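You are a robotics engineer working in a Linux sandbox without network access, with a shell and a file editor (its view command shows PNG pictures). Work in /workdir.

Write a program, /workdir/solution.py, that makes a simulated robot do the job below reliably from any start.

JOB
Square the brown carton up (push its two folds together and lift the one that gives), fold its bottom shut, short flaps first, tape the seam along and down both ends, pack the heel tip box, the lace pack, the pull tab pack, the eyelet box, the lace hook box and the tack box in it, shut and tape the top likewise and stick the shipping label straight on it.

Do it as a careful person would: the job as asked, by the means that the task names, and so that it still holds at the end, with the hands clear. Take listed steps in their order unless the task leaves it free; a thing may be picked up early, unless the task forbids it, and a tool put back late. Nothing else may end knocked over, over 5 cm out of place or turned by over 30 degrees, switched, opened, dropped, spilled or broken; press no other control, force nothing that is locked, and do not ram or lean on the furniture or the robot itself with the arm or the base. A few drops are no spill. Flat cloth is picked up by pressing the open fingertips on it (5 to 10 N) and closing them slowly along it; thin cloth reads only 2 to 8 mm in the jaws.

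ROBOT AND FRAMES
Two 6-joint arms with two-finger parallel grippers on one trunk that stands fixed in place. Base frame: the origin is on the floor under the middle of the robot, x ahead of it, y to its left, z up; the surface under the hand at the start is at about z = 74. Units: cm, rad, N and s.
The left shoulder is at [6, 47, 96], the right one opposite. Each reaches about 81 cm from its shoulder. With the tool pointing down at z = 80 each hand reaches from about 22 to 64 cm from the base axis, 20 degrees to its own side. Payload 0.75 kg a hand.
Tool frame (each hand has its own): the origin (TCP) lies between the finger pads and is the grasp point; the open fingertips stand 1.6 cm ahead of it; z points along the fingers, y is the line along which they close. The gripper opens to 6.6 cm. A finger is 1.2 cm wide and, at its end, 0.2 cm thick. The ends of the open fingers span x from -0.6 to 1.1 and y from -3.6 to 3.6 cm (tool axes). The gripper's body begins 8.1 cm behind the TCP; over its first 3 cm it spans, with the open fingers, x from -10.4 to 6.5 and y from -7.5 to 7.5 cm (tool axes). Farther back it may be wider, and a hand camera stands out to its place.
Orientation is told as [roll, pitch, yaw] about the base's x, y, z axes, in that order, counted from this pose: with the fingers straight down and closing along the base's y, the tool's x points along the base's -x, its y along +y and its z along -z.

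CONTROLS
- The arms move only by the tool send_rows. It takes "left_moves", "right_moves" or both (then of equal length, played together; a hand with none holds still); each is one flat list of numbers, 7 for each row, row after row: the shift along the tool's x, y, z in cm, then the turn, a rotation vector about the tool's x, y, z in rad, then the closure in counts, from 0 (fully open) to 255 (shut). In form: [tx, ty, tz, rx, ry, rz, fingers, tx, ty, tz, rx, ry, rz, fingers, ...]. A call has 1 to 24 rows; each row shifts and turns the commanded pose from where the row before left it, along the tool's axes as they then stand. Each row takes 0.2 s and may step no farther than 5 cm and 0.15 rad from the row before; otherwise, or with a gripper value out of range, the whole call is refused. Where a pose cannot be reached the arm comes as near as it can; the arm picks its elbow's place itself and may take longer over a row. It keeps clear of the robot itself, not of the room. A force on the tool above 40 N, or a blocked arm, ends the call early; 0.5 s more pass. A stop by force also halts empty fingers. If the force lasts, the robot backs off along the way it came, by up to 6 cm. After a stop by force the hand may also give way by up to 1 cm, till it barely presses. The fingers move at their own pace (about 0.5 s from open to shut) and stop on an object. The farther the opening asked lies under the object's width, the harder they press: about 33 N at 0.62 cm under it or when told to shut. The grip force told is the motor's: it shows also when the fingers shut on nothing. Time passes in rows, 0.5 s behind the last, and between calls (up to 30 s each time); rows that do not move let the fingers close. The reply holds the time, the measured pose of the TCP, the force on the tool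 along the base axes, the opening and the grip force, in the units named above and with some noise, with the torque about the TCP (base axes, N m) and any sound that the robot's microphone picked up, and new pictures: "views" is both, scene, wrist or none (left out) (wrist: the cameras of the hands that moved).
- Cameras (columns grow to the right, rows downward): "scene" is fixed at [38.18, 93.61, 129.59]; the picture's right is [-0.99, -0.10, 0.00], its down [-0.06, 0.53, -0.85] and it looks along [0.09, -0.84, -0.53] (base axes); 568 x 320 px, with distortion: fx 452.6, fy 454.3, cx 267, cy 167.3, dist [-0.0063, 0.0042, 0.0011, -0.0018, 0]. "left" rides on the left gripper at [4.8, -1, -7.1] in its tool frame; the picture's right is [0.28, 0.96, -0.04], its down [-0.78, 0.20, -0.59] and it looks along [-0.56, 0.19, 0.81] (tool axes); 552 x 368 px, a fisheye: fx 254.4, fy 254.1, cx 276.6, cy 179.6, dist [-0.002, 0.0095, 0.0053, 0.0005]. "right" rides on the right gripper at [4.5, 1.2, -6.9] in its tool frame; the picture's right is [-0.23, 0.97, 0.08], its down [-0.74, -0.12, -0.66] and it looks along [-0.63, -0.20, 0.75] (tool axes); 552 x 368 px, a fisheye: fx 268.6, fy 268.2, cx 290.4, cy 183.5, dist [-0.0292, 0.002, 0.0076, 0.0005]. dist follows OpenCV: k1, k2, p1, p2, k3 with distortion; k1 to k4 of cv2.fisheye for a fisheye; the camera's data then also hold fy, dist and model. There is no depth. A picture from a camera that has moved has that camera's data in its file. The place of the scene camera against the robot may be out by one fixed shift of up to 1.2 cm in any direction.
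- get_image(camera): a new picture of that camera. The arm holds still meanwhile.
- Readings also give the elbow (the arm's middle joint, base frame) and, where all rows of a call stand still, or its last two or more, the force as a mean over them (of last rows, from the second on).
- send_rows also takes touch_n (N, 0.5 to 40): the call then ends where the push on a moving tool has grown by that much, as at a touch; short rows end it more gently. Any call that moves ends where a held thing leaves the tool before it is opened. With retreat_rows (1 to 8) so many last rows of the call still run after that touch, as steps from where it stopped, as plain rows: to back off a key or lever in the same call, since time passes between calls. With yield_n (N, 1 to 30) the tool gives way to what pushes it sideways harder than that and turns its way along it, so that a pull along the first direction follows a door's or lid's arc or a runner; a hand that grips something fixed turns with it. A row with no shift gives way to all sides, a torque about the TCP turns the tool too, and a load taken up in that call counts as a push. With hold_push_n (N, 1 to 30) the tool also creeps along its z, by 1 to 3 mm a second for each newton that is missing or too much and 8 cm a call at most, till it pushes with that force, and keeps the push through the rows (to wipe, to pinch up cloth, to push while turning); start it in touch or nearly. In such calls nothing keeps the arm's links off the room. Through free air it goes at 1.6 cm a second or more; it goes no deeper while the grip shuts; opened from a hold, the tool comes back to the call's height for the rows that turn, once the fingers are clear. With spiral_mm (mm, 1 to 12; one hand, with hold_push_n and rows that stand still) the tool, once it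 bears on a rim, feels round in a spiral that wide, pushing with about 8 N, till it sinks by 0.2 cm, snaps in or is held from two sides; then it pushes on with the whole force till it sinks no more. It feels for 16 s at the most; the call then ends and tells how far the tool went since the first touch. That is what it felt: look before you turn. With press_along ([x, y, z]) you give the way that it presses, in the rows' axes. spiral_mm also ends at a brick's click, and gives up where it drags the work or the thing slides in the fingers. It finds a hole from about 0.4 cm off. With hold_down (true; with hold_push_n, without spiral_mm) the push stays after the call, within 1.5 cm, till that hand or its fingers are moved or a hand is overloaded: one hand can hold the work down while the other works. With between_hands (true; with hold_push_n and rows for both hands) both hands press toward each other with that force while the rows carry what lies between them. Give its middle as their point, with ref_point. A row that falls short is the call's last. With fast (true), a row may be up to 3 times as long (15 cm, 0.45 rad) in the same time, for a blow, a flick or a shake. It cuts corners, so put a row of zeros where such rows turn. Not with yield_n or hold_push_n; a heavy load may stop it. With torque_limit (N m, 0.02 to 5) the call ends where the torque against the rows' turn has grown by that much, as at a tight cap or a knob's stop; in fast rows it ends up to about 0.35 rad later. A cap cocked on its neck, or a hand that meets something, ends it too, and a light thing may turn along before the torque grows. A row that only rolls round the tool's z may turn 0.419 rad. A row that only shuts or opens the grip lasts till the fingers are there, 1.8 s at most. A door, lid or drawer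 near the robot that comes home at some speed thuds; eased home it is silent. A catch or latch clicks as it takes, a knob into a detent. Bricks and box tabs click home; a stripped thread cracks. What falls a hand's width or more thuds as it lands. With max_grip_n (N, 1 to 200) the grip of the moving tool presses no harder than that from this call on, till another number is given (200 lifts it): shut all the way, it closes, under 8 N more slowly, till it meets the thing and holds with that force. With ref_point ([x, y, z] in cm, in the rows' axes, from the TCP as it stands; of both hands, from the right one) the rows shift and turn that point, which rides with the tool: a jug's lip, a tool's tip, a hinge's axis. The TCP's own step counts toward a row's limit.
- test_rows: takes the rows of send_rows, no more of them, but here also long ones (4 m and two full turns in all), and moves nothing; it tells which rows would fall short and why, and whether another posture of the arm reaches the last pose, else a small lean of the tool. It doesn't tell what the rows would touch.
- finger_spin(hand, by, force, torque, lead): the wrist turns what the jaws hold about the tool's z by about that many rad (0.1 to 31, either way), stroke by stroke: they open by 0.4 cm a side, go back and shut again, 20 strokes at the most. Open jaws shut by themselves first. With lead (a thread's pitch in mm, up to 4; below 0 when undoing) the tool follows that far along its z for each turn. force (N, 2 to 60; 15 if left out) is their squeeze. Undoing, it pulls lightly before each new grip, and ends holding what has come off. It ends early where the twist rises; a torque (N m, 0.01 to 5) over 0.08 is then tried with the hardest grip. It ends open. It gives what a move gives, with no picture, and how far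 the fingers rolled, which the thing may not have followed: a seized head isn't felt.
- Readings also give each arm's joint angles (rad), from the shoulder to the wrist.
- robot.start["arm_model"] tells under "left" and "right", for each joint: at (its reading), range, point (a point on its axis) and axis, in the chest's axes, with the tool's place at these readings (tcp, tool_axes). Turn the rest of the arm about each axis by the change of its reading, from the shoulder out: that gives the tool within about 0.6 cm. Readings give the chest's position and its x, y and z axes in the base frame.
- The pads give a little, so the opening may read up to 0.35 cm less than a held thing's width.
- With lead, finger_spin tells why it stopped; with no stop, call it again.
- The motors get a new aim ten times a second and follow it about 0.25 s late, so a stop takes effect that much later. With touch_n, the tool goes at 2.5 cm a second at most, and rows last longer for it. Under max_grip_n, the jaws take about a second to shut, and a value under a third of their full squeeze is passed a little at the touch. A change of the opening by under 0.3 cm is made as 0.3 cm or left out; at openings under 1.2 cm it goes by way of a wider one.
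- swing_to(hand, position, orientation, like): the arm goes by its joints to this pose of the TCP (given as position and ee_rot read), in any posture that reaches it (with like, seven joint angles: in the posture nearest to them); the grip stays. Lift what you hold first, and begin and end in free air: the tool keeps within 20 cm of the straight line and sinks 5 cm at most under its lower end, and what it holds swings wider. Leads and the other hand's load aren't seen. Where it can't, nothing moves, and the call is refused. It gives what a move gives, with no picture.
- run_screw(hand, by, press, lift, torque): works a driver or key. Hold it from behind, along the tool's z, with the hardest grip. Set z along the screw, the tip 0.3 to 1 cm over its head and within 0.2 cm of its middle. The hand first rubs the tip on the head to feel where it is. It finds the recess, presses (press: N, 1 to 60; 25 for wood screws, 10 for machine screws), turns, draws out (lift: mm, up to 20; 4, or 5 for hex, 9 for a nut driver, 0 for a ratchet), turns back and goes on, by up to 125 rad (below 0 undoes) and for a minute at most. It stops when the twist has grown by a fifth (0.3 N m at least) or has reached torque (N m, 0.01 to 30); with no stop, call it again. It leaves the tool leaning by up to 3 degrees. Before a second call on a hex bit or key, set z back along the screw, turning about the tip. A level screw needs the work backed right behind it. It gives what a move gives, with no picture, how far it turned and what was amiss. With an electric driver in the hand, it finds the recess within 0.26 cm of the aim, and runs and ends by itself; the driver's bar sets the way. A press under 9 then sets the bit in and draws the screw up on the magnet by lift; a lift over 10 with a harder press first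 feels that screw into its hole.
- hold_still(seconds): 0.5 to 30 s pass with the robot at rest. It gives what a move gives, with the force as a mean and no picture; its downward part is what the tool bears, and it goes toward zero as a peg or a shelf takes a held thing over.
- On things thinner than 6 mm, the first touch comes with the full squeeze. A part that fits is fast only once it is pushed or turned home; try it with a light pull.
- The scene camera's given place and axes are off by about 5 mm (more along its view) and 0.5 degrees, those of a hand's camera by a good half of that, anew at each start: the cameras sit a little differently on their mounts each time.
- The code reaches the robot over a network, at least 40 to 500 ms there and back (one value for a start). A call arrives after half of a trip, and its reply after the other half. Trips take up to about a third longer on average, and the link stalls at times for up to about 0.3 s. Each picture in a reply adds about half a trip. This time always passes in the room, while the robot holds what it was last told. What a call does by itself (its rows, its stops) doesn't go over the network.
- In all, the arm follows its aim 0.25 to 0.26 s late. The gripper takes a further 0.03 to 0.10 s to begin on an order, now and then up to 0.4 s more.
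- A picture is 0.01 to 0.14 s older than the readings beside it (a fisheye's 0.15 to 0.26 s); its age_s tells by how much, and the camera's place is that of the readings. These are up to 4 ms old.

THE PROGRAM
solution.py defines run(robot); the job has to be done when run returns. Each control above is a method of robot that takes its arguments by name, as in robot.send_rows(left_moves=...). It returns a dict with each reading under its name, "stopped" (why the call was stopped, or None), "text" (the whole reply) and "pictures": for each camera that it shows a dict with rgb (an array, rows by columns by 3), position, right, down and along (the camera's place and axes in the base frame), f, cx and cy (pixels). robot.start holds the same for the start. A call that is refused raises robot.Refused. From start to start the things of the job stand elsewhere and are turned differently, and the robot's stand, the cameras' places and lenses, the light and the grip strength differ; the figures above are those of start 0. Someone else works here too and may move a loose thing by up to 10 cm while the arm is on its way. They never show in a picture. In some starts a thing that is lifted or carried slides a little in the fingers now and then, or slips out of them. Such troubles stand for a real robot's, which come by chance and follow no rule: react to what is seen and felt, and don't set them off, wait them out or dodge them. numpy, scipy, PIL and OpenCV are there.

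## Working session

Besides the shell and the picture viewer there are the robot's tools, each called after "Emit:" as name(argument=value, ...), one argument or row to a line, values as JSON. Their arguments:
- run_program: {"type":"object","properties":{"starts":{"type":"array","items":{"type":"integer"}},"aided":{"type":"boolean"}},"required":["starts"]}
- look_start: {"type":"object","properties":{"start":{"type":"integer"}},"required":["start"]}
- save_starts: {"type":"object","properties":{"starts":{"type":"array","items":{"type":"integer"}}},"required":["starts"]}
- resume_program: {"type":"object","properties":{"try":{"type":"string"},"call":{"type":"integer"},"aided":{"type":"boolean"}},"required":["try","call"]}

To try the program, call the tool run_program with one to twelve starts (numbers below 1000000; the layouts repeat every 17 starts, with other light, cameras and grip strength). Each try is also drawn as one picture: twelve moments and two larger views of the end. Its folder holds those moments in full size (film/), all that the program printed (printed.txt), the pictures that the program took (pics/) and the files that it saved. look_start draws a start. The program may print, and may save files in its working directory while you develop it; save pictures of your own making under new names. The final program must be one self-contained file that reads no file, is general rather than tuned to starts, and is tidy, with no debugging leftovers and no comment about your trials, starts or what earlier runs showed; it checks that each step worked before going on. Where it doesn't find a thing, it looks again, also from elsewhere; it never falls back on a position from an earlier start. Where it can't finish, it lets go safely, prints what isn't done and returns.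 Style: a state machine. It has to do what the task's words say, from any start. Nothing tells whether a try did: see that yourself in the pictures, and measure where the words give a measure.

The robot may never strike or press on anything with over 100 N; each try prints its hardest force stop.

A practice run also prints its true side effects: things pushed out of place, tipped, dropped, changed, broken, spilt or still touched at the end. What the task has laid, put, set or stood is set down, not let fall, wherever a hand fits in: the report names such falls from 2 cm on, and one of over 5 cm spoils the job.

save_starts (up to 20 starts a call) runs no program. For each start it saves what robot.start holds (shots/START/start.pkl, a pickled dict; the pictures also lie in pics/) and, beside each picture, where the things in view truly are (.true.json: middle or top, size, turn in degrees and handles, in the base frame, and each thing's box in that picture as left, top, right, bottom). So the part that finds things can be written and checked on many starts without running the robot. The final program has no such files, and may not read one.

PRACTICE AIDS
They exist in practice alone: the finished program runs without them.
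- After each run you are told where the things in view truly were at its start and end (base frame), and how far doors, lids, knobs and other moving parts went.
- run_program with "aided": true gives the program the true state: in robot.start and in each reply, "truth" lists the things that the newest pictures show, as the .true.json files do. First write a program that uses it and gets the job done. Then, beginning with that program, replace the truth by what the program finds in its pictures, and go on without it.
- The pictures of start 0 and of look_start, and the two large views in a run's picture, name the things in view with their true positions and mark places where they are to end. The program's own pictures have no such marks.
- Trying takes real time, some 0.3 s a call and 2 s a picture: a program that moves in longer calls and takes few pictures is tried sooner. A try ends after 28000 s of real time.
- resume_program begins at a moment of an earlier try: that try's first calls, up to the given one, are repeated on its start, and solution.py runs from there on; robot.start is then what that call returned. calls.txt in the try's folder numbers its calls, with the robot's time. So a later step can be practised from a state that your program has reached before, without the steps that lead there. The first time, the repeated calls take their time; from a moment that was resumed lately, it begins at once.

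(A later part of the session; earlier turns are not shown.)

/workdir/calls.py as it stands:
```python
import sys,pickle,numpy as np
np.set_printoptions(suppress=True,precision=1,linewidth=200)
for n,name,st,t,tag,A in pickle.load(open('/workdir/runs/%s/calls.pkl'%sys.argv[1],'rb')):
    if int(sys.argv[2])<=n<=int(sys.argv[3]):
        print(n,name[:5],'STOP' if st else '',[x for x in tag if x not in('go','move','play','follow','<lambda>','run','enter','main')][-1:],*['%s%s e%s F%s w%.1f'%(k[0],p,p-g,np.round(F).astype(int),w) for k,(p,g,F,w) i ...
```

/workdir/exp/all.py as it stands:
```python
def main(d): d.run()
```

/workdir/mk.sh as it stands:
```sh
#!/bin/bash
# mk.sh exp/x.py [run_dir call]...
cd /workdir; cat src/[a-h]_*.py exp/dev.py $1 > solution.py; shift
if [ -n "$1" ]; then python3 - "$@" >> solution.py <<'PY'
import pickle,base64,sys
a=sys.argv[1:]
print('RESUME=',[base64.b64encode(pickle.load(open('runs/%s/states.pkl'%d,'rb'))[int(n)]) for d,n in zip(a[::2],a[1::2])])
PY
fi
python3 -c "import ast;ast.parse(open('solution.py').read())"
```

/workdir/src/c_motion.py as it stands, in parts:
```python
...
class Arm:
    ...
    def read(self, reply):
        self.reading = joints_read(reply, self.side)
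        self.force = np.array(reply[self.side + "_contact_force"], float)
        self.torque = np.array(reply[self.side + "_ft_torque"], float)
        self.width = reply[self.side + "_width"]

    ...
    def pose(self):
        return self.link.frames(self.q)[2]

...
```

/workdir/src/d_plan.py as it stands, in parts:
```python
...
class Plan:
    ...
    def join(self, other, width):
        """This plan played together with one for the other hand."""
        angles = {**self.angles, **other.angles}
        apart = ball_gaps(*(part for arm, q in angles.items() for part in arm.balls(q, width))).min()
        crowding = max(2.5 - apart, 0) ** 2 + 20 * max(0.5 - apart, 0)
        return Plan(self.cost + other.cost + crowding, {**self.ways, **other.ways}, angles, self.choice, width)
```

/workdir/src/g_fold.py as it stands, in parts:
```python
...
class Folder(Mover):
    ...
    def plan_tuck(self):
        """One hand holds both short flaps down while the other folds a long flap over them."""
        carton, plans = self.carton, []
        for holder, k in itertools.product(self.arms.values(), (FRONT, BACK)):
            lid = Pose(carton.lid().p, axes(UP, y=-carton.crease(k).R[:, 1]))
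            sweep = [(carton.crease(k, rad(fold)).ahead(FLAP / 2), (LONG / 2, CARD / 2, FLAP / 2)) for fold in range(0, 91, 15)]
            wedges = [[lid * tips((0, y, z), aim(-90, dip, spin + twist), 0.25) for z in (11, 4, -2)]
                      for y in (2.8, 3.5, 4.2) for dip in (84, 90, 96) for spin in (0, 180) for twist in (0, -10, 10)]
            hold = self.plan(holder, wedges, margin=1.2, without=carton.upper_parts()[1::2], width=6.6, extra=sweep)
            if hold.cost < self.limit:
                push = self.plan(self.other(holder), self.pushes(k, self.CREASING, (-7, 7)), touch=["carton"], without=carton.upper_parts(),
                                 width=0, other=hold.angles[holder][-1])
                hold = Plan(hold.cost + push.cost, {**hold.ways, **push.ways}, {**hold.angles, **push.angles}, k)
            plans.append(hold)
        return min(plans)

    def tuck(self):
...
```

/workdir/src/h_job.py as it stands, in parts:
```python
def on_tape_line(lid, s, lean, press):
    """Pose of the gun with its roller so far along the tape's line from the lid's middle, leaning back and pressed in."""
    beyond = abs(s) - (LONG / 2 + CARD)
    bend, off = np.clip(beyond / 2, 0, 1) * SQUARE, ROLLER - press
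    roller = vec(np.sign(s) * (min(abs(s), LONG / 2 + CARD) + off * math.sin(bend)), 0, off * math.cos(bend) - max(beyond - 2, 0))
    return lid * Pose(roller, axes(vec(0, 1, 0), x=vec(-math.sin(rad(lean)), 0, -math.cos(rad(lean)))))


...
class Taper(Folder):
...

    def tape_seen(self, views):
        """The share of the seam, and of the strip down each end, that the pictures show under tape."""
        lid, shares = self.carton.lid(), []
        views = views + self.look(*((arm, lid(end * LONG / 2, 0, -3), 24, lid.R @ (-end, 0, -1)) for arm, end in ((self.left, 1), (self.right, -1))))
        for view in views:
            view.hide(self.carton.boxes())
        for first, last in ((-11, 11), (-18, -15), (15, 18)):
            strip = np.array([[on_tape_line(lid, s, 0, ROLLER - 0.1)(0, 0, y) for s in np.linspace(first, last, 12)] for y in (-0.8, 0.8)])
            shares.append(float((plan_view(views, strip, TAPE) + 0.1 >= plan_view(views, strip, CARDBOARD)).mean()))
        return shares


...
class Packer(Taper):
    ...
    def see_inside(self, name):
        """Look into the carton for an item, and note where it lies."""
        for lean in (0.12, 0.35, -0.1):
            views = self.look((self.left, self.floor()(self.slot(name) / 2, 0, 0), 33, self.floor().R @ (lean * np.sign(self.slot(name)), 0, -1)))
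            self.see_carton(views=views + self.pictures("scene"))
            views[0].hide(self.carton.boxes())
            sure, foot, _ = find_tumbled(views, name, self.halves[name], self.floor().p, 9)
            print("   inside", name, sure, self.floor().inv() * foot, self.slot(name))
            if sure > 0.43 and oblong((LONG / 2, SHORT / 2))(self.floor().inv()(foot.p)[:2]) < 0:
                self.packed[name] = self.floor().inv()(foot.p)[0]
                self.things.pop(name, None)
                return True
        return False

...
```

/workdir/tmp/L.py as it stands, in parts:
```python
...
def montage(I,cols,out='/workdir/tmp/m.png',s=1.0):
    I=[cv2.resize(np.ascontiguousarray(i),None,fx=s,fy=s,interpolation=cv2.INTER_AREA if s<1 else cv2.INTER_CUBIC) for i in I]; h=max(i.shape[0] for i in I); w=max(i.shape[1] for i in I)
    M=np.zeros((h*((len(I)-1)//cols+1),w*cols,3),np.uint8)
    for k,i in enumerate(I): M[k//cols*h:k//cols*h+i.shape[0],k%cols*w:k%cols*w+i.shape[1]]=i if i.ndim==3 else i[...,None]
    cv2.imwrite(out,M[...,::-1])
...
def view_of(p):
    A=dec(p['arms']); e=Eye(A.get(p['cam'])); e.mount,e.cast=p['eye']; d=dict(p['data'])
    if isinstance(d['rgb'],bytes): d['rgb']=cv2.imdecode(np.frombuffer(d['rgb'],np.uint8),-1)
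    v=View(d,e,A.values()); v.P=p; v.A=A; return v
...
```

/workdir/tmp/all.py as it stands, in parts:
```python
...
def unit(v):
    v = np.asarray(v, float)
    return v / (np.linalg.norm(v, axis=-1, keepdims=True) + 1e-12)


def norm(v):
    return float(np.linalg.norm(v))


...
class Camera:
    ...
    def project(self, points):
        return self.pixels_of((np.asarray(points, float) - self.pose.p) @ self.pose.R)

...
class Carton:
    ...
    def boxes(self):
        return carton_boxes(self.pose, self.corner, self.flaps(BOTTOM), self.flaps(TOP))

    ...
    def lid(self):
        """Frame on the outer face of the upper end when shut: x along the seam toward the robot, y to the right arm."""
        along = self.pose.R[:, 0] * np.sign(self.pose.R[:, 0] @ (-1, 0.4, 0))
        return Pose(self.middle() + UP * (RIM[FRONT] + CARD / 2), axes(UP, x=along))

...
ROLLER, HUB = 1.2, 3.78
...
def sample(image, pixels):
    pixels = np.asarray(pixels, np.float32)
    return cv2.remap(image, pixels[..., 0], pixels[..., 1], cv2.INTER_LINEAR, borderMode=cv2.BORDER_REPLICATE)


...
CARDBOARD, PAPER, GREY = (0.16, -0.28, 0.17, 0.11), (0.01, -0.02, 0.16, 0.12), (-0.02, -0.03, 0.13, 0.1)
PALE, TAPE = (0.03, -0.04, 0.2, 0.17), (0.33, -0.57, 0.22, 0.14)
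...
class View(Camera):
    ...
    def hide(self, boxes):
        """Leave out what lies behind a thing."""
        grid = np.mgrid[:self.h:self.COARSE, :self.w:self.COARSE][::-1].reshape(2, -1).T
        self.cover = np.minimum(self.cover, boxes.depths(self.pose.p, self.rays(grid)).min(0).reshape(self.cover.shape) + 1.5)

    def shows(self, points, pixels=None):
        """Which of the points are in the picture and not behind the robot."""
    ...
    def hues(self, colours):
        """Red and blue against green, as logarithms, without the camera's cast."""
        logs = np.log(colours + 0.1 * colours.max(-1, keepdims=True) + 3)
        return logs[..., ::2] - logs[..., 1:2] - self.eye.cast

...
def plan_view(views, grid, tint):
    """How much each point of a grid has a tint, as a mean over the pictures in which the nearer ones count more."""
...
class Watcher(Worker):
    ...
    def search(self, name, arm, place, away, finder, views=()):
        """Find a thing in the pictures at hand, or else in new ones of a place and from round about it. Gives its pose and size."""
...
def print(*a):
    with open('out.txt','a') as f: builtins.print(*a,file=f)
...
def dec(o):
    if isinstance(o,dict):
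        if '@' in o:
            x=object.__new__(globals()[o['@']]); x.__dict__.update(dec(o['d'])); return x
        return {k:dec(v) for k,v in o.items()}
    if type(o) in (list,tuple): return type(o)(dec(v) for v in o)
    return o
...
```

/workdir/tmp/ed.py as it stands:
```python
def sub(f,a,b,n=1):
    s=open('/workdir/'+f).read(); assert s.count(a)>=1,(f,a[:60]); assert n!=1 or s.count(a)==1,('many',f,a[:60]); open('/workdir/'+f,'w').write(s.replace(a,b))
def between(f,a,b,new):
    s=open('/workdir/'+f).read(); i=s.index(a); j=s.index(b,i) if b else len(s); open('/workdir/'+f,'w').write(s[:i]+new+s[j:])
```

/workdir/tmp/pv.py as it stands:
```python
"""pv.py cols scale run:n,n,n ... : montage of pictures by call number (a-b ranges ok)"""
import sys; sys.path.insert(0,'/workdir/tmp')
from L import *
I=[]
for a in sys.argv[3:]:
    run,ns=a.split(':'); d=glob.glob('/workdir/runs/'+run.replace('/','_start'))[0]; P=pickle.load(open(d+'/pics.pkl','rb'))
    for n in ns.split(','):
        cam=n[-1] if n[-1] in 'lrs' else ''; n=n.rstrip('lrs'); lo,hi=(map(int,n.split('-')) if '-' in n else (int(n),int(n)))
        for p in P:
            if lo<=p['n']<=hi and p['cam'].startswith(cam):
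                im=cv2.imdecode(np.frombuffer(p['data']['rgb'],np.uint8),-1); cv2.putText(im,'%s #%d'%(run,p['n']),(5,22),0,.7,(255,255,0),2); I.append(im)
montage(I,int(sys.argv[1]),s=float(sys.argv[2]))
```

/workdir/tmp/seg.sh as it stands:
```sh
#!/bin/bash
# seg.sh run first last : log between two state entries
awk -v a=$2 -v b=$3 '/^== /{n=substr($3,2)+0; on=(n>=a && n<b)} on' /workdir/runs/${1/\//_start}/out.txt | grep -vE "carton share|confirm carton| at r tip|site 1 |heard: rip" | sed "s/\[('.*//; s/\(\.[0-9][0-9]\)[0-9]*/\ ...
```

```bash
cd /workdir && grep -H -B1 -A3 "begin tuck" runs/089_*/out.txt runs/084_*/out.txt runs/083_*/out.txt | grep -E "seen|begin tuck" | sed 's/runs.//; s/.out.txt//; s/  */ /g' | cut -c1-110 | head -120
```

```text
089_start205: #430 begin tuck cost 0.4 choice 2 ['l', 'r']
089_start205- seen (36.2 11.9 80.4) yaw -99.2 up 1.00 corner 88.6 [ 2 89 44 86]
089_start206: #390 begin tuck cost 0.8 choice 2 ['l', 'r']
089_start206- seen (36.1 7.9 79.6) yaw -89.1 up 1.00 corner 89.9 [-1 88 71 87]
089_start207: #399 begin tuck cost 0.8 choice 2 ['l', 'r']
089_start207- seen (36.0 8.0 80.0) yaw -89.2 up 1.00 corner 88.6 [ 1 89 49 85]
089_start210: #353 begin tuck cost 0.4 choice 2 ['l', 'r']
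089_start210- seen (37.1 14.3 79.1) yaw -76.8 up 1.00 corner 90.4 [ 2 86 49 86]
089_start212: #411 begin tuck cost 1.7 choice 2 ['r', 'l']
089_start212- seen (39.2 -10.4 80.1) yaw -80.8 up 1.00 corner 88.6 [ 0 89 51 85]
089_start213: #376 begin tuck cost 1.6 choice 2 ['r', 'l']
089_start213- seen (39.1 11.6 80.5) yaw -79.8 up 1.00 corner 89.7 [ 1 70 0 72]
089_start213: #413 begin tuck cost 0.6 choice 2 ['l', 'r']
089_start213- seen (39.2 11.8 80.5) yaw -77.3 up 1.00 corner 89.5 [ 2 86 49 88]
089_start214: #416 begin tuck cost 1.1 choice 0 ['r', 'l']
089_start214- seen (37.5 -2.0 79.7) yaw -77.1 up 1.00 corner 88.3 [51 84 0 88]
089_start215: #415 begin tuck cost 0.6 choice 2 ['l', 'r']
089_start215- seen (35.9 7.7 78.5) yaw -89.2 up 1.00 corner 88.0 [ 0 89 51 85]
089_start217: #389 begin tuck cost 1.5 choice 2 ['r', 'l']
089_start217- seen (40.3 10.5 79.5) yaw -82.4 up 1.00 corner 89.3 [ 1 73 -3 70]
089_start217: #425 begin tuck cost 1.2 choice 2 ['l', 'r']
089_start217- seen (40.7 11.3 79.5) yaw -80.3 up 1.00 corner 89.5 [ 1 86 48 87]
089_start218- seen (40.7 14.8 80.7) yaw -91.3 up 1.00 corner 88.7 [ 2 68 -3 74]
089_start218: #421 begin tuck cost 0.6 choice 2 ['l', 'r']
089_start218- seen (41.1 14.3 80.7) yaw -90.8 up 1.00 corner 88.6 [ 0 89 52 86]
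084_start119: #359 begin tuck cost 1.0 choice 2 ['l', 'r']
084_start119- seen (36.3 7.6 79.6) yaw -90.0 up 1.00 corner 89.1 [ 1 87 51 87]
084_start121: #386 begin tuck cost 0.9 choice 2 ['l', 'r']
084_start121- seen (36.3 8.0 79.7) yaw -88.5 up 1.00 corner 89.3 [ 0 89 51 86]
084_start124: #439 begin tuck cost 1.0 choice 2 ['l', 'r']
084_start124- seen (35.9 7.3 79.6) yaw -91.4 up 1.00 corner 88.5 [ 1 86 48 86]
084_start125: #372 begin tuck cost 0.5 choice 2 ['l', 'r']
084_start125- seen (37.7 13.6 79.0) yaw -76.0 up 1.00 corner 90.0 [ 1 87 50 88]
084_start126: #379 begin tuck cost 0.4 choice 0 ['r', 'l']
084_start126- seen (35.5 -1.4 78.9) yaw -77.7 up 1.00 corner 89.0 [51 85 0 89]
084_start131: #342 begin tuck cost 0.8 choice 2 ['l', 'r']
084_start131- seen (36.2 8.1 79.9) yaw -87.8 up 1.00 corner 89.0 [ 0 87 50 85]
084_start132: #414 begin tuck cost 1.1 choice 2 ['r', 'l']
084_start132- seen (36.9 -8.6 79.4) yaw -91.3 up 1.00 corner 88.7 [-1 89 51 85]
084_start135: #365 begin tuck cost 0.5 choice 2 ['r', 'l']
084_start135- seen (35.2 -8.6 78.7) yaw -85.3 up 1.00 corner 88.2 [ 1 89 51 85]
083_start1: #465 begin tuck cost 0.9 choice 2 ['l', 'r']
083_start1- seen (36.4 8.8 80.1) yaw -84.4 up 1.00 corner 90.1 [ 2 68 4 72]
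083_start1: #528 begin tuck cost 0.6 choice 2 ['l', 'r']
083_start1- seen (36.2 8.8 80.1) yaw -80.6 up 1.00 corner 89.5 [ 2 86 50 86]
083_start10: #396 begin tuck cost 1.1 choice 2 ['r', 'l']
083_start10- seen (40.3 -12.3 79.8) yaw -85.6 up 1.00 corner 88.5 [ 1 90 55 86]
083_start11: #366 begin tuck cost 1.9 choice 2 ['l', 'r']
083_start11- seen (38.7 6.0 78.5) yaw -71.1 up 1.00 corner 88.1 [ 0 87 51 85]
083_start13: #401 begin tuck cost 0.4 choice 2 ['l', 'r']
083_start13- seen (38.3 12.8 79.4) yaw -89.2 up 1.00 corner 88.4 [-1 87 52 86]
083_start14: #642 begin tuck cost 1.1 choice 2 ['l', 'r']
083_start14- seen (39.4 11.3 80.8) yaw -93.8 up 1.00 corner 88.0 [ 0 87 52 87]
083_start15: #401 begin tuck cost 1.2 choice 2 ['r', 'l']
083_start15- seen (35.8 -8.2 80.4) yaw -83.4 up 1.00 corner 87.7 [ 1 87 52 87]
083_start16: #342 begin tuck cost 1.2 choice 2 ['l', 'r']
083_start16- seen (35.9 6.0 78.9) yaw -79.8 up 1.00 corner 89.6 [ 1 86 48 86]
083_start2: #374 begin tuck cost 0.6 choice 2 ['l', 'r']
083_start2- seen (36.5 8.7 79.5) yaw -86.7 up 1.00 corner 87.7 [ 0 87 51 85]
083_start8: #397 begin tuck cost 0.6 choice 2 ['l', 'r']
083_start8- seen (36.3 9.0 80.2) yaw -86.0 up 1.00 corner 88.6 [ 0 88 50 85]
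083_start9: #411 begin tuck cost 1.3 choice 2 ['r', 'l']
083_start9- seen (35.8 -8.0 80.4) yaw -83.0 up 1.00 corner 88.2 [ 0 87 51 85]
```

```bash
cd /workdir && cat > tmp/tk.py <<'E'
import pickle,glob,re,sys,numpy as np
np.set_printoptions(suppress=True,precision=1,linewidth=200)
for d in sorted(sum((glob.glob('/workdir/runs/%s_*'%r) for r in sys.argv[1:]),[])):
    try: C={c[0]:c for c in pickle.load(open(d+'/calls.pkl','rb'))}
    except Exception: continue
    L=open(d+'/out.txt').read().split('\n')
    for i,l in enumerate(L):
        m=re.search(r"#(\d+) begin tuck cost \S+ choice (\d) \['(.)'",l)
        if not m: continue
        n=int(m[1]); h={'l':'left','r':'right'}[m[3]]; o='left' if h=='right' else 'right'
        seen=next((x for x in L[i:] if 'seen ' in x),None); before=[x for x in L[:i] if 'seen ' in x]
        if not seen: continue
        z=float(re.search(r'\(\S+ \S+ (\S+)\)',seen)[1])+5.25
        ks=[k for k in sorted(C) if k>n]; hold=next((k for k in ks if C[k][1]=='hold_still'),None)
        if hold is None: continue
        first=next(k for k in ks if 'tuck' in C[k][4] and 'arrives' not in C[k][4])
        t=' '.join('%.1f/%.1f'%(C[k][5][h][0][2]-z,C[k][5][h][3]) for k in ks if first<=k<hold)
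        e=C[hold][5][o]; 
        print(d[-12:].replace('start','').replace('/',''),m[3],m[2],re.sub(' +',' ',before[-1][-14:]) if before else '',t,'| e',np.round(np.linalg.norm(e[0]-e[1]),1),re.sub(' +',' ',seen[-14:]))
E
python3 tmp/tk.py 083 084 089
```

```text
s083_1 l 2  [ 2 68 -2 72] -0.9/5.8 -1.1/5.8 -1.1/5.8 -1.1/5.8 | e 3.8  [ 1 67 3 71]
s083_1 l 2  [ 2 68 4 72] -1.3/5.8 -2.3/5.8 | e 1.5  [ 2 86 50 86]
083_10 r 2  [ 2 73 -2 71] -1.7/5.8 -2.0/5.8 | e 1.2  [ 1 90 55 86]
083_11 l 2  [ 0 69 0 71] -1.6/5.9 -2.1/5.9 | e 1.6  [ 0 87 51 85]
083_13 l 2  [ 0 70 -2 73] -1.5/5.8 -2.0/5.8 | e 1.4  [-1 87 52 86]
083_14 l 2  [ 2 69 -3 74] -1.3/5.8 -2.0/5.8 | e 1.3  [ 0 87 52 87]
083_15 r 2  [ 2 73 -1 71] -1.6/5.8 -2.5/5.8 | e 1.2  [ 1 87 52 87]
083_16 l 2  [ 1 70 -1 71] -1.3/5.8 -2.1/5.7 | e 1.4  [ 1 86 48 86]
s083_2 l 2  [ 1 69 -4 73] -1.8/5.9 -2.0/5.9 | e 1.4  [ 0 87 51 85]
s083_8 l 2  [ 1 69 -3 72] -1.4/5.8 -2.2/5.7 | e 1.5  [ 0 88 50 85]
s083_9 r 2  [ 0 71 -1 69] -1.9/5.9 -2.1/5.9 | e 1.6  [ 0 87 51 85]
084_119 l 2  [ 1 71 -1 71] -1.4/5.8 -2.6/5.8 -2.7/5.8 -2.4/5.8 -1.4/6.2 | e 1.5  [ 1 87 51 87]
084_121 l 2  [ 1 70 -2 74] -2.0/5.9 -2.2/5.9 | e 1.3  [ 0 89 51 86]
084_124 l 2  [ 1 63 -4 73] -1.2/5.7 -2.3/5.5 -2.5/5.5 | e 1.8  [ 1 86 48 86]
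084_125 l 2  [ 2 67 0 75] -1.9/6.0 -2.0/6.0 | e 1.5  [ 1 87 50 88]
084_126 r 0  [ 0 71 -1 74] -1.5/5.9 -2.5/5.9 -3.0/6.1 | e 1.6  [51 85 0 89]
084_131 l 2  [ 1 73 0 72] -1.5/5.8 -2.3/5.8 -2.5/5.9 | e 1.5  [ 0 87 50 85]
084_132 r 2  [ 1 70 -1 70] -1.1/5.7 -2.3/5.5 -2.9/5.6 | e 1.3  [-1 89 51 85]
084_135 r 2  [ 1 74 -1 71] -2.3/6.2 -2.4/6.2 | e 1.3  [ 1 89 51 85]
089_205 l 2  [ 2 65 -1 75] -1.7/5.7 -2.3/5.7 | e 1.4  [ 2 89 44 86]
089_206 l 2  [ 0 74 -2 71] -1.8/6.0 -2.3/6.0 | e 1.4  [-1 88 71 87]
089_207 l 2  [ 1 72 -1 71] -1.6/5.8 -2.1/5.8 | e 1.5  [ 1 89 49 85]
089_210 l 2  [ 2 67 -1 75] -1.5/5.9 -2.4/5.8 -2.6/5.9 | e 1.4  [ 2 86 49 86]
089_212 r 2  [ 1 74 -1 69] -2.6/6.1 -2.7/6.2 -2.1/6.1 -2.0/6.2 | e 1.4  [ 0 89 51 85]
089_213 r 2  [ 1 70 -1 72] -1.2/5.9 -2.6/5.8 -2.8/5.8 -1.8/5.8 -0.5/6.1 | e 4.9  [ 0 70 1 72]
089_213 l 2  [ 1 70 0 72] -1.7/5.8 -2.0/5.7 | e 1.2  [ 2 86 49 88]
089_214 r 0  [ 0 71 0 70] -1.1/5.8 -2.7/6.0 -2.7/6.0 -2.4/5.9 -2.4/5.9 | e 1.6  [51 84 0 88]
089_215 l 2  [ 0 71 0 74] -2.0/5.9 -2.1/5.9 | e 1.6  [ 0 89 51 85]
089_217 r 2  [ 1 74 -2 69] -1.5/5.8 -3.0/5.8 -2.9/5.8 -1.7/5.7 -0.2/6.2 | e 4.5  [ 0 77 0 69]
089_217 l 2  [ 1 73 -3 70] -1.5/5.8 -2.3/5.8 -2.9/5.9 | e 1.4  [ 1 86 48 87]
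089_218 l 2  [ 2 68 -3 74] -1.0/5.8 -3.1/5.7 -3.2/6.0 -2.7/6.1 -2.3/6.1 | e 2.4  [ 0 89 52 86]
```

```bash
cd /workdir && cat > tmp/e1.py <<'E'
from ed import *
sub('src/g_fold.py','for z in (11, 4, -2)]','for z in (11, 4, -2.7)]')
E
python3 tmp/e1.py; cat > exp/tk.py <<'E'
def main(d):
    d.tuck()
E
./mk.sh exp/tk.py 089_start213 376 089_start217 389; cat tmp/L.py | head -60; grep -h "   tape \[" runs/08[349]_*/out.txt | sed 's/[0-9]\{10,\}//g' | sort | uniq -c | sort -rn | head -30
```

```text
import sys,glob,os,pickle
_src=''.join(open(f).read() for f in sorted(glob.glob('/workdir/src/[a-h]_*.py'))+['/workdir/exp/dev.py'])
open('/workdir/tmp/all.py','w').write(_src)
exec(compile(_src,'/workdir/tmp/all.py','exec'))
del print
def survey_dir(k): return '/workdir/runs/07%d_start%d'%(k>11,k)
def load_pics(d):
    P=pickle.load(open(d+'/pics.pkl','rb')); T={}
    for p in P:
        for t in p['truth'] or (): T.setdefault(t['name'],t)
    return P,T
def montage(I,cols,out='/workdir/tmp/m.png',s=1.0):
    I=[cv2.resize(np.ascontiguousarray(i),None,fx=s,fy=s,interpolation=cv2.INTER_AREA if s<1 else cv2.INTER_CUBIC) for i in I]; h=max(i.shape[0] for i in I); w=max(i.shape[1] for i in I)
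    M=np.zeros((h*((len(I)-1)//cols+1),w*cols,3),np.uint8)
    for k,i in enumerate(I): M[k//cols*h:k//cols*h+i.shape[0],k%cols*w:k%cols*w+i.shape[1]]=i if i.ndim==3 else i[...,None]
    cv2.imwrite(out,M[...,::-1])
def load_views(d):
    P,T=load_pics(d); arms={k:a for k,a in dec(P[0]['arms']).items()}
    for a in arms.values(): a.offsets=np.zeros(6)
    eyes={k:Eye(arms.get(k)) for k in ('left','right','scene')}; V=[]
    for p in P:
        A=dec(p['arms'])
        for k,a in arms.items(): a.reading,a.width,a.load=A[k].reading,A[k].width,A[k].load
        v=View(p['data'],eyes[p['cam']],arms.values()); v.name=p['cam']; v.A=A.get(p['cam']); v.P=p; V.append(v)
    return V,T,eyes,arms
def calibrated(k):
    V,T,eyes,arms=load_views(survey_dir(k)); x,cast=pickle.load(open('/workdir/tmp/cal.pkl','rb'))[k]
    for i,n in enumerate(('left','right','scene')): eyes[n].mount=x[4+6*i:10+6*i]; eyes[n].cast=cast[n]
    for i,n in enumerate(SIDES): arms[n].offsets=x[22+6*i:28+6*i]
    for v in V:
        v.place(); A=dec(v.P['arms'])
        for n,a in arms.items(): a.reading,a.width=A[n].reading,A[n].width
        v.cover=v.robot_depth(arms.values())
    return V,T,eyes,arms,x
def draw(v,B,col=(255,0,0),im=None):
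    im=v.rgb.copy() if im is None else im; i,l,uv,n,b=B.contour(v,.5); ok=v.shows(B.place(i,l))
    for p in uv[ok]: im[int(p[1]+.5),int(p[0]+.5)]=col
    return im
def view_of(p):
    A=dec(p['arms']); e=Eye(A.get(p['cam'])); e.mount,e.cast=p['eye']; d=dict(p['data'])
    if isinstance(d['rgb'],bytes): d['rgb']=cv2.imdecode(np.frombuffer(d['rgb'],np.uint8),-1)
    v=View(d,e,A.values()); v.P=p; v.A=A; return v
def groups(run,*tags):
    P=pickle.load(open('/workdir/runs/%s/pics.pkl'%run,'rb')); T={}; G=[]; last=-9
    for p in P:
        for t in p['truth'] or (): T[t['name']]=t
        if any(t in p['tag'] for t in tags):
            if p['n']!=last+1: G.append([])
            last=p['n']; p['T']=dict(T); G[-1].append(p)
    return G
def truth_of(g):
    return true_carton({t['name']:t for p in g for t in p['truth'] or ()},g[-1]['T'],g[-1]['off'],dec(g[-1]['carton']))
     41    tape [1.0, 1.0, 1.0]
     14    tape [0., 1.0, 1.0]
      3    tape [1.0, 1.0, 0.]
      2    tape [0., 0., 1.0]
      1    tape [0.875, 0., 1.0]
      1    tape [0., 1.0, 0.0]
```

Emit:
resume_program(
  try="089_start217",
  call=389,
  aided=true,
)

```text
start 217: the program ran to its end; ended at 978 s after 12 calls; force stops 0; side effects: none; picture: runs/092_start217/film.png
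truly, at the start (base frame, cm): brown carton middle [45.1, -5.6, 74.0], turned -83.0 degrees; heel tip box middle [63.5, 26.7, 76.2], turned 121.0 degrees; brown carton inside top [40.7, -6.2, 82.7], turned -83.0 degrees; lace pack middle [54.1, 24.4, 75.7], turned -168.0 degrees; pull tab pack middle [66.5, 17.9, 75.5], turned 22.0 degrees; eyelet box middle [53.6, 32.2, 75.9], turned -72.0 degrees; lace hook box middle [63.0, 35.4, 75.9], turned -180.0 degrees; tack box middle [57.0, 17.9, 75.8], turned 57.0 degrees; shipping label middle [70.2, -44.2, 81.3], turned -103.0 degrees; brown carton front bottom flap middle [35.8, -6.8, 74.0], turned to 0.0 degrees (shut 90.0, open 0.0); brown carton left bottom flap middle [35.7, -3.3, 74.7], turned to 0.0 degrees (shut 90.0, open 0.0); brown carton back bottom flap middle [38.0, -23.6, 75.0], turned to 0.0 degrees (shut 90.0, open 0.0); brown carton left wall middle [44.6, -2.1, 74.7], turned to 2.0 degrees (shut 90.0, open 0.0); brown carton back wall middle [47.3, -22.4, 75.0], turned to 178.0 degrees (shut 90.0, open 0.0); brown carton left top flap middle [53.6, -0.9, 74.7], turned to 0.0 degrees (shut 90.0, open 0.0); brown carton front top flap middle [54.4, -4.4, 74.0], turned to 0.0 degrees (shut 90.0, open 0.0)
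truly, at the end (base frame, cm): brown carton middle [45.7, -9.4, 79.1], turned -99.0 degrees; shipping label middle [70.2, -44.2, 81.3], turned -103.0 degrees; brown carton back top flap middle [31.9, -7.7, 86.8], turned to 52.3 degrees (shut 90.0, open 0.0); brown carton right top flap middle [35.8, -16.0, 83.8], turned to 88.7 degrees (shut 90.0, open 0.0); brown carton left top flap middle [38.5, -0.5, 84.0], turned to 86.2 degrees (shut 90.0, open 0.0); brown carton back wall middle [28.5, -7.2, 79.1], turned to 91.7 degrees (shut 90.0, open 0.0); brown carton front top flap middle [45.8, -9.4, 88.4], turned to -1.3 degrees (shut 90.0, open 0.0); brown carton right wall middle [35.2, -20.3, 79.1], turned to 88.3 degrees (shut 90.0, open 0.0); brown carton left wall middle [39.0, 3.8, 79.1], turned to 88.3 degrees (shut 90.0, open 0.0); brown carton left bottom flap middle [38.5, -0.5, 74.4], turned to 89.7 degrees (shut 90.0, open 0.0); red tape gun middle [44.4, -45.0, 76.7], turned -13.0 degrees
truly, parts that move: brown carton front bottom flap turns from 90 (shut) to 0 (open) degrees: 0 at the start, -1.6 to 90.3 on the way, 90 at the end; brown carton left bottom flap turns from 90 (shut) to 0 (open) degrees: 0 at the start, 0 to 141.4 on the way, 89.7 at the end; brown carton back bottom flap turns from 90 (shut) to 0 (open) degrees: 0 at the start, 0 to 90.3 on the way, 90 at the end; brown carton left wall turns from 90 (shut) to 0 (open) degrees: 2 at the start, 2 to 132.8 on the way, 88.3 at the end; brown carton back wall turns from 90 (shut) to 0 (open) degrees: 178 at the start, 47.2 to 178 on the way, 91.7 at the end; brown carton left top flap turns from 90 (shut) to 0 (open) degrees: 0 at the start, 0 to 117 on the way, 86.2 at the end; brown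 carton front top flap turns from 90 (shut) to 0 (open) degrees: 0 at the start, -3.1 to 1.6 on the way, -1.3 at the end; brown carton back top flap turns from 90 (shut) to 0 (open) degrees: 0 at the start, -1.1 to 90.6 on the way, 52.3 at the end
```

```bash
cd /workdir && python3 tmp/tk.py 092; cat runs/092*/out.txt
```

```text
092_217 r 2  -2.7/5.8 -3.3/5.9 | e 1.5  [ 1 91 54 86]
   #389 begin tuck cost 3.2 choice 2 ['r', 'l']
   confirm carton 0.8415841584158416 192
   carton share 0.85
       seen  (37.8 -7.8 79.5) yaw -98.7 up 1.00 corner 88.0 [ 1 91 54 86]
END #401 t977 real61
```

```bash
cd /workdir && cat > tmp/ts.py <<'E'
from L import *
rows=[]
for d in sorted(sum((glob.glob('/workdir/runs/%s_*'%r) for r in sys.argv[1:]),[])):
    P=pickle.load(open(d+'/pics.pkl','rb'))
    for i,p in enumerate(P):
        if 'tape_seen' in p['tag'] and 'tape_seen' not in P[i-1]['tag']:
            j=i
            while 'see_carton' in P[j-1]['tag']: j-=1
            V=[view_of(q) for q in P[j:i+2]]; c=dec(p['carton']); lid=c.lid()
            for v in V: v.hide(c.boxes())
            out=[];old=[]
            for first, last in ((-11, 11), (-18, -15), (15, 18)):
                g=np.array([[on_tape_line(lid, s, 0, ROLLER - 0.1)(0, 0, y) for s in np.linspace(first, last, 12)] for y in (-0.8, 0.8,-5,5,-7,7)])
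                old.append(float((plan_view(V, g[:2], TAPE) + 0.1 >= plan_view(V, g[:2], CARDBOARD)).mean()))
                tot=0;w=1e-3
                for v in V:
                    h=v.hues(sample(v.colour,v.project(g)))@unit(TAPE[:2]); s=v.shows(g)*(40/np.linalg.norm(g-v.pose.p,axis=-1))**2
                    s=np.minimum(s[:4],s[2:]); tot=tot+s*(h[:4]-h[2:]); w=w+s
                m=tot/w
                out.append('%.2f/%.2f (%.2f) w%.1f'%(np.percentile(m[:2],25),np.median(m[:2]),np.percentile(m[2:],25),np.min(w)))
            print(d[-12:].replace('start',''),p['n'],np.round(old,2),' | '.join(out))
E
python3 tmp/ts.py 089 084
```

```text
084_119 208 [0.96 1.   1.  ] 0.24/0.29 (0.00) w2.4 | 0.28/0.28 (-0.01) w2.1 | 0.35/0.38 (-0.00) w2.6
084_119 457 [1. 1. 1.] 0.24/0.26 (0.00) w5.5 | 0.30/0.30 (-0.00) w2.1 | 0.41/0.44 (-0.00) w2.2
084_121 218 [1. 1. 1.] 0.23/0.34 (0.00) w2.4 | 0.45/0.47 (-0.01) w2.5 | 0.36/0.37 (-0.00) w3.0
084_121 484 [1. 1. 1.] 0.27/0.32 (-0.00) w3.9 | 0.49/0.54 (-0.01) w2.4 | 0.37/0.40 (-0.00) w2.4
084_123 227 [0.17 1.   0.  ] -0.00/0.00 (-0.00) w1.7 | 0.00/0.00 (0.00) w0.0 | -0.01/0.01 (0.00) w2.5
084_124 206 [1. 1. 1.] 0.18/0.29 (0.00) w2.7 | 0.35/0.37 (-0.00) w2.1 | 0.40/0.44 (-0.00) w2.9
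084_124 543 [1. 1. 1.] 0.20/0.30 (-0.00) w3.5 | 0.39/0.40 (0.00) w2.1 | 0.39/0.40 (-0.01) w2.3
084_125 214 [1. 1. 1.] 0.21/0.25 (0.00) w3.4 | 0.32/0.34 (-0.00) w2.1 | 0.56/0.56 (-0.00) w2.6
084_125 468 [1. 1. 1.] 0.26/0.31 (0.00) w2.0 | 0.44/0.45 (-0.00) w2.1 | 0.50/0.51 (-0.00) w2.2
084_126 219 [1. 1. 1.] 0.14/0.28 (0.00) w4.1 | 0.31/0.32 (-0.00) w2.1 | 0.40/0.41 (-0.00) w4.0
084_126 480 [0.96 1.   1.  ] 0.14/0.25 (0.00) w3.3 | 0.34/0.35 (0.00) w2.1 | 0.36/0.39 (0.00) w4.4
084_131 196 [1. 1. 1.] 0.22/0.23 (0.00) w4.1 | 0.27/0.29 (-0.00) w2.4 | 0.38/0.40 (-0.00) w3.6
084_131 437 [1. 1. 1.] 0.22/0.24 (-0.00) w3.6 | 0.28/0.29 (-0.00) w2.2 | 0.36/0.36 (0.00) w3.5
084_132 262 [0.96 1.   1.  ] 0.23/0.31 (0.00) w2.8 | 0.34/0.34 (-0.00) w2.8 | 0.41/0.41 (-0.00) w2.7
084_132 517 [1. 1. 1.] 0.24/0.28 (-0.00) w3.9 | 0.34/0.36 (0.00) w2.2 | 0.36/0.39 (-0.00) w2.3
084_135 202 [1. 1. 1.] 0.13/0.21 (0.00) w2.1 | 0.33/0.35 (-0.01) w2.1 | 0.32/0.33 (-0.01) w2.2
084_135 460 [1. 1. 1.] 0.16/0.24 (0.00) w3.4 | 0.35/0.36 (0.00) w2.2 | 0.30/0.30 (0.00) w2.2
089_205 226 [1. 1. 1.] 0.19/0.25 (0.01) w3.7 | 0.35/0.36 (-0.00) w2.1 | 0.37/0.39 (-0.00) w2.2
089_205 534 [1.   1.   0.96] 0.22/0.27 (0.00) w3.6 | 0.36/0.37 (-0.00) w2.1 | 0.26/0.33 (-0.01) w2.1
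089_206 220 [1. 1. 1.] 0.28/0.31 (0.00) w2.3 | 0.40/0.42 (-0.01) w0.2 | 0.44/0.45 (-0.00) w2.4
089_206 492 [1. 1. 1.] 0.28/0.30 (0.00) w2.2 | 0.40/0.41 (-0.00) w0.2 | 0.43/0.44 (-0.01) w2.3
089_207 220 [1. 1. 1.] 0.24/0.28 (0.00) w3.9 | 0.41/0.42 (0.00) w2.9 | 0.38/0.41 (-0.00) w3.7
089_207 494 [0.96 1.   1.  ] 0.26/0.29 (0.00) w4.2 | 0.43/0.44 (-0.01) w2.3 | 0.37/0.39 (-0.00) w3.7
089_208 217 [1. 1. 1.] 0.33/0.35 (0.00) w3.3 | 0.37/0.39 (-0.01) w2.2 | 0.33/0.35 (-0.00) w2.4
089_210 215 [1. 1. 1.] 0.15/0.22 (0.00) w3.7 | 0.32/0.33 (0.00) w2.1 | 0.41/0.42 (-0.00) w4.0
089_210 452 [1. 1. 1.] 0.22/0.30 (0.00) w3.2 | 0.39/0.41 (0.00) w2.2 | 0.35/0.36 (-0.00) w2.5
089_212 223 [1. 1. 1.] 0.25/0.39 (-0.00) w2.8 | 0.39/0.39 (-0.01) w3.2 | 0.45/0.46 (-0.00) w4.0
089_212 524 [1.   1.   0.04] 0.26/0.35 (0.01) w3.5 | 0.41/0.42 (0.00) w2.6 | -0.01/0.01 (-0.01) w3.9
089_212 608 [1. 1. 1.] 0.25/0.36 (0.00) w3.4 | 0.42/0.43 (0.01) w2.6 | 0.45/0.46 (-0.01) w3.9
089_213 214 [1. 1. 1.] 0.22/0.24 (-0.00) w3.5 | 0.32/0.33 (-0.00) w2.1 | 0.33/0.35 (-0.00) w2.5
089_213 517 [1. 1. 1.] 0.28/0.30 (-0.00) w3.7 | 0.32/0.34 (0.00) w2.1 | 0.31/0.33 (-0.00) w2.4
089_214 223 [1. 1. 1.] 0.27/0.33 (0.00) w3.6 | 0.37/0.38 (-0.00) w2.2 | 0.30/0.34 (-0.00) w2.4
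089_214 524 [1. 1. 1.] 0.28/0.31 (0.00) w3.7 | 0.44/0.46 (0.00) w2.3 | 0.32/0.34 (-0.00) w2.4
089_215 251 [1. 1. 1.] 0.15/0.26 (0.00) w2.9 | 0.26/0.26 (-0.00) w0.2 | 0.45/0.46 (0.00) w2.8
089_215 517 [1. 1. 1.] 0.23/0.28 (0.00) w3.3 | 0.27/0.29 (-0.00) w0.2 | 0.45/0.49 (-0.00) w2.3
089_217 217 [0.96 1.   1.  ] 0.25/0.28 (0.00) w2.9 | 0.34/0.35 (-0.00) w2.2 | 0.37/0.38 (-0.00) w2.5
089_217 528 [0.92 1.   1.  ] 0.24/0.33 (0.00) w3.1 | 0.32/0.33 (0.00) w2.1 | 0.31/0.32 (0.01) w4.3
089_218 214 [1. 1. 1.] 0.15/0.25 (0.00) w4.7 | 0.17/0.18 (-0.01) w2.2 | 0.30/0.30 (-0.00) w3.8
089_218 528 [0.96 1.   1.  ] 0.27/0.30 (0.00) w2.9 | 0.45/0.46 (0.00) w0.2 | 0.31/0.31 (0.00) w3.8
```

```bash
cd /workdir && cat > tmp/ts2.py <<'E'
from L import *
P=pickle.load(open('/workdir/runs/089_start212/pics.pkl','rb')); I=[]
for p in P:
    if p['n'] in (524,525,608,223):
        v=view_of(p); c=dec(p['carton']); lid=c.lid(); im=v.rgb.copy()
        for first, last in ((-18, -15), (15, 18)):
            g=np.array([[on_tape_line(lid, s, 0, ROLLER - 0.1)(0, 0, y) for s in np.linspace(first, last, 12)] for y in (-0.8, 0.8)])
            for u in v.project(g).reshape(-1,2): cv2.circle(im,(int(u[0]),int(u[1])),0,(0,0,255) if first>0 else (0,255,0))
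        cv2.putText(im,'%d %s'%(p['n'],p['cam']),(5,20),0,.6,(255,255,0),2); I.append(im)
montage(I,2)
E
python3 tmp/ts2.py; tmp/seg.sh 089/212 449 540 | cut -c1-150 | grep -v "TRUE gun"
```

```text
== tape #449 t1070 real1397 cpu159
   search tape gun 0.90 [ 67.78 -50.54  77.75]
   #451 begin take_gun cost 1.4 choice 60 ['r']
   confirm tape gun 0.57 [-0.1   0.17 -0.01] 0.00
   #461 begin see_grasp cost 0.0 choice 21 ['r']
   grasp [ 39.7  -17.2   -1.8   -0.13  -0.02   0.  ] 0.85
   #468 begin run_tape cost 0.7 choice 0.31 ['l', 'r']
   pressed [(24, (2.4))]
   wall -20.0 press 4.2 given 1.9
   wall -17.5 press 4.2 given 1.9
   wall -15.0 press 4.2 given 1.9
   pressed [(24, (2.6))]
   wall 15.2 press 3.6 given 1.5
   wall 17.3 press 3.6 given 1.5
   wall 19.5 press 4.2 given 1.8
   TXT 509 heard: snap
   #512 begin put_gun_back cost 1.1 choice 0 ['r']
       seen  (44.8 -6.3 80.1) yaw -33.8 up 1.00 corner 88.9 [104 103  98  96]
       TRUE  (44.7 -6.3 80.0) yaw -34.1 up 1.00 corner 88.6 [90 90 90 90]
   tape [1.0, 1.0, 0.04]
!! #525 tape the tape does not run along the seam and down both ends 
   #525 at l tip[31.9  6.5 94.9] e[ 0.16  0.03 -0.27] F[ 1. -1.  5.] w6.6
       seen  (44.9 -6.4 80.1) yaw -34.1 up 1.00 corner 88.8 [ 99 100  98  97]
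       TRUE  (44.7 -6.3 80.0) yaw -34.1 up 1.00 corner 88.6 [90 90 90 90]
== tape #533 t1249 real1720 cpu165
   search tape gun 0.91 [ 68.67 -50.16  77.76]
   #535 begin take_gun cost 1.4 choice 60 ['r']
   confirm tape gun 0.53 [-0.15  0.08 -0.  ] 0.00
   #545 begin see_grasp cost 0.0 choice 21 ['r']
   grasp [ 40.43 -16.9   -1.77  -0.13  -0.02  -0.01] 0.87
   #551 begin run_tape cost 0.4 choice 0.15 ['l', 'r']
   pressed [(23, (2.5))]
   wall -20.0 press 4.3 given 2.2
   wall -17.5 press 4.3 given 2.2
   wall -15.0 press 4.3 given 2.2
   pressed [(24, (2.8))]
   wall 15.2 press 3.2 given 1.5
   wall 17.3 press 3.6 given 1.9
   wall 19.5 press 3.6 given 1.8
   TXT 590 heard: snap, rip
   TXT 592 heard: snap, rip
   TXT 595 heard: snap
   #596 begin put_gun_back cost 1.1 choice 0 ['r']
       seen  (45.2 -6.8 80.1) yaw -33.7 up 1.00 corner 89.2 [104 104  98  97]
       TRUE  (45.1 -6.7 80.0) yaw -34.0 up 1.00 corner 88.7 [90 90 90 90]
   tape [1.0, 1.0, 1.0]
```

View /workdir/tmp/m.png

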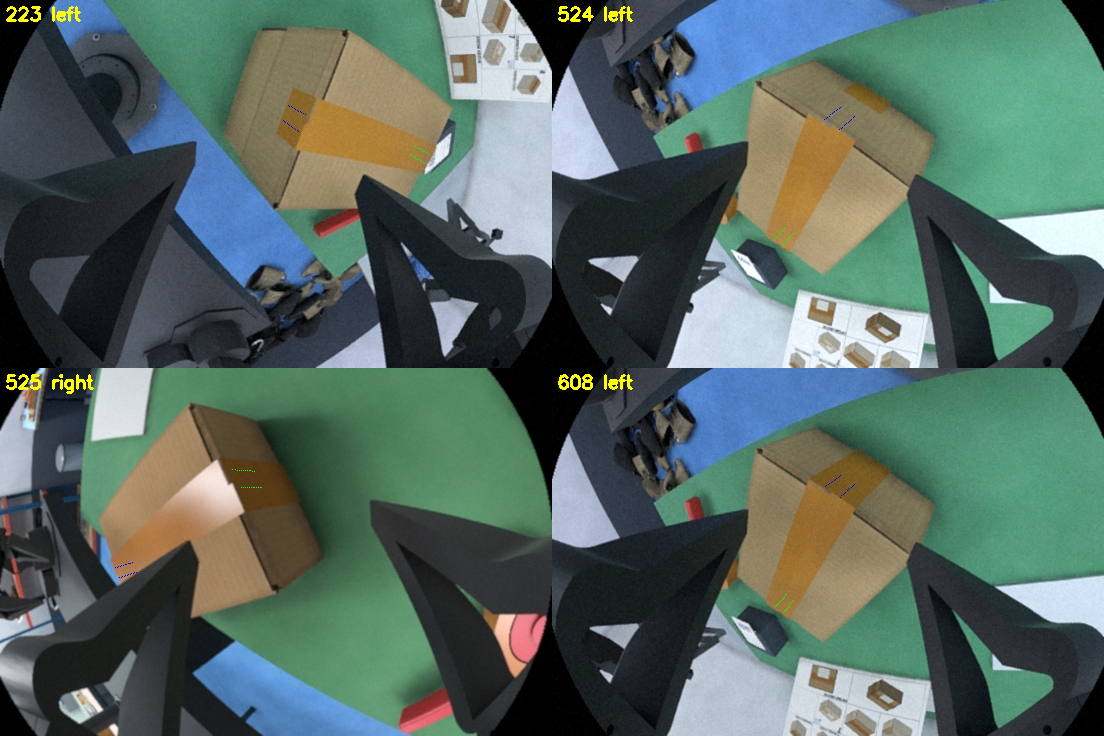

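```bash
cd /workdir && tmp/seg.sh 089/219 140 200 | cut -c1-170 | tail -32; echo; grep -n "thud\|left the\|slipp" runs/08*/out.txt | cut -c1-150; python3 - <<'E'
import pickle
for r in ('089_start219','083_start12'):
    P=pickle.load(open('/workdir/runs/%s/pics.pkl'%r,'rb'))
    print(r,[(p['n'],p['cam'][0]) for p in P if 'take_gun' in p['tag']][:14])
    print([t for p in P for t in p['truth'] or () if 'gun' in t['name']][-1])
E
```

```text
== shut_long_flaps #142 t332 real386 cpu34
   site 136 6.20
   shift to [ 40.95  -3.65 -27.4 ]
   #143 begin shift cost 0.8 choice 44 ['r']
       seen  (41.4 -3.9 88.6) yaw -27.0 up -1.00 corner 87.5 [-4 85  1 87]
   #155 begin fold_long cost 1.4 choice 33 ['l', 'r']
       seen  (41.6 -3.6 88.6) yaw -27.7 up -1.00 corner 88.4 [51 88 51 89]
== tape #165 t407 real491 cpu55
   search tape gun 0.91 [ 62.77 -27.41  77.67]
   #167 begin take_gun cost 2.5 choice 66 ['r']
   confirm tape gun 0.68 [0.03 0.12 0.  ] 0.00
   TXT 174 stopped in row 18 (right hand): the held thing left the tool
!! #175 tape stopped in row 18 (right hand): the held thing left the tool; the commanded pose 
   #175 at l tip[ 34.1   9.1 110.5] e[-0.14  0.15 -0.14] F[-2.  1. -3.] w6.59
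   astray left [-0.    0.02  0.    0.01 -0.   -0.01]
       seen  (41.6 -3.6 88.6) yaw -27.7 up -1.00 corner 88.3 [51 87 51 89]
== tape #185 t442 real522 cpu57
   search tape gun 0.24 [ 37.36 -50.8   77.94]
   search tape gun 0.21 [ 40.57 -47.13  77.93]
   search tape gun 0.19 [ 40.59 -47.04  77.93]
   search tape gun 0.10 [ 18.87 -42.42  77.92]
!! #195 tape the tape gun is not to be found 
   #195 at l tip[ 34.5   9.3 110.6] e[ 0.06 -0.01  0.  ] F[ 2. -2. -7.] w6.59
       seen  (41.6 -3.6 88.6) yaw -27.7 up -1.00 corner 88.3 [51 88 51 89]

runs/083_start12/out.txt:65:   TXT 162 heard: thud
runs/083_start12/out.txt:66:   TXT 162 stopped in row 21 (right hand): the held thing left the tool
runs/083_start12/out.txt:67:!! #163 tape stopped in row 21 (right hand): the held thing left the tool; the commanded pose [('tape', 2067), ('run_tape'
runs/084_start124/out.txt:135:   TXT 291 stopped in row 3 (left hand): the held thing left the tool
runs/084_start124/out.txt:136:   TXT 292 stopped (left hand): the held thing left the tool
runs/084_start124/out.txt:137:!! #292 pack stopped in row 3 (left hand): the held thing left the tool; the commanded pose i [('pack', 2153), ('pack_it
runs/084_start124/out.txt:157:   TXT 318 stopped in row 3 (left hand): the held thing left the tool
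runs/084_start124/out.txt:158:!! #319 pack stopped in row 3 (left hand): the held thing left the tool; the commanded pose i [('pack', 2153), ('pack_it
runs/084_start124/out.txt:191:   TXT 363 stopped in row 10 (left hand): the held thing left the tool
runs/084_start124/out.txt:192:!! #364 pack stopped in row 10 (left hand): the held thing left the tool; the commanded pose  [('pack', 2153), ('pack_it
runs/084_start129/out.txt:26:!! #85 square_up a hand has slipped off its fold [('square_up', 2092), ('open_up', 1503), ('lift_fold', 1487), ('check', 
runs/084_start133/out.txt:61:   TXT 162 stopped in row 11 (right hand): the held thing left the tool
runs/084_start133/out.txt:62:!! #163 tape stopped in row 11 (right hand): the held thing left the tool; the commanded pose [('tape', 2124), ('take_gun
runs/089_start214/out.txt:134:   TXT 304 stopped in row 3 (left hand): the held thing left the tool
runs/089_start214/out.txt:135:!! #305 pack stopped in row 3 (left hand): the held thing left the tool; the commanded pose i [('pack', 2180), ('pack_it
runs/089_start219/out.txt:65:   TXT 174 stopped in row 18 (right hand): the held thing left the tool
runs/089_start219/out.txt:66:!! #175 tape stopped in row 18 (right hand): the held thing left the tool; the commanded pose [('tape', 2151), ('take_gun
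089_start219 [(167, 'r'), (169, 'r'), (187, 'r'), (189, 'r'), (191, 'r'), (193, 'r'), (195, 'r'), (205, 'r'), (207, 'r'), (209, 'r'), (211, 'r'), (213, 'r'), (223, 'r'), (225, 'r')]
{'name': 'red tape gun', 'centre': [35.7, -35.9, 79.3], 'size': [30.7, 12.5, 5.8], 'yaw': 38.0, 'tilt': 90, 'foot_top_z': [66.6, 92.0], 'handles': [[28.6, -41.5, 76.4]]}
083_start12 [(147, 'r'), (149, 'r'), (173, 'r'), (175, 'r'), (177, 'r'), (179, 'r'), (181, 'r'), (191, 'r'), (193, 'r'), (195, 'r'), (197, 'r'), (199, 'r'), (220, 'r'), (222, 'r')]
{'name': 'red tape gun', 'centre': [64.4, -25.9, 77.4], 'size': [30.7, 12.5, 5.8], 'yaw': -165.0, 'tilt': 176, 'foot_top_z': [73.3, 81.4], 'handles': [[73.9, -25.2, 76.7]]}
```

```bash
cd /workdir && python3 tmp/pv.py 3 0.8 089/219:167-169r 089/219:187-191r 083/12:173-179r; python3 calls.py 089_start219 168 178 r | cut -c1-160
```

```text
168 send_  ['arrives'] r[ 45.7 -31.7  82.6] e[ 0.1  0.  -0.1] F[2 1 6] w5.0
170 send_  ['take_gun'] r[ 45.6 -31.6  75.6] e[-0.1  0.1 -0.1] F[2 0 6] w5.0
171 send_  ['settle'] r[ 45.7 -31.7  75.6] e[-0.   0.  -0.1] F[12  4 -7] w5.0
172 send_  ['settle'] r[ 45.8 -31.7  75.9] e[0.1 0.1 0.1] F[  9   4 -10] w5.0
173 send_  ['set_grip'] r[ 45.8 -31.8  75.9] e[ 0.1 -0.1  0.1] F[13  5 -4] w2.3
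174 send_ STOP ['take_gun'] r[ 46.1 -31.8  90.6] e[ 0.4 -0.1  0.8] F[-7 -1 -3] w0.0
175 swing  ['take_gun'] r[ 46.1 -31.8  90.6] e[ 0. -0. -0.] F[-1 -2 -4] w0.0
176 send_  ['let_go'] r[ 46.1 -31.8  90.6] e[ 0. -0. -0.] F[-2 -1 -4] w0.0
177 send_  ['let_go'] r[ 46.1 -31.8  90.6] e[ 0. -0. -0.] F[-1 -1 -4] w0.0
178 send_  ['let_go'] r[ 46.1 -31.7  90.6] e[0.  0.1 0. ] F[2 2 0] w1.5
```

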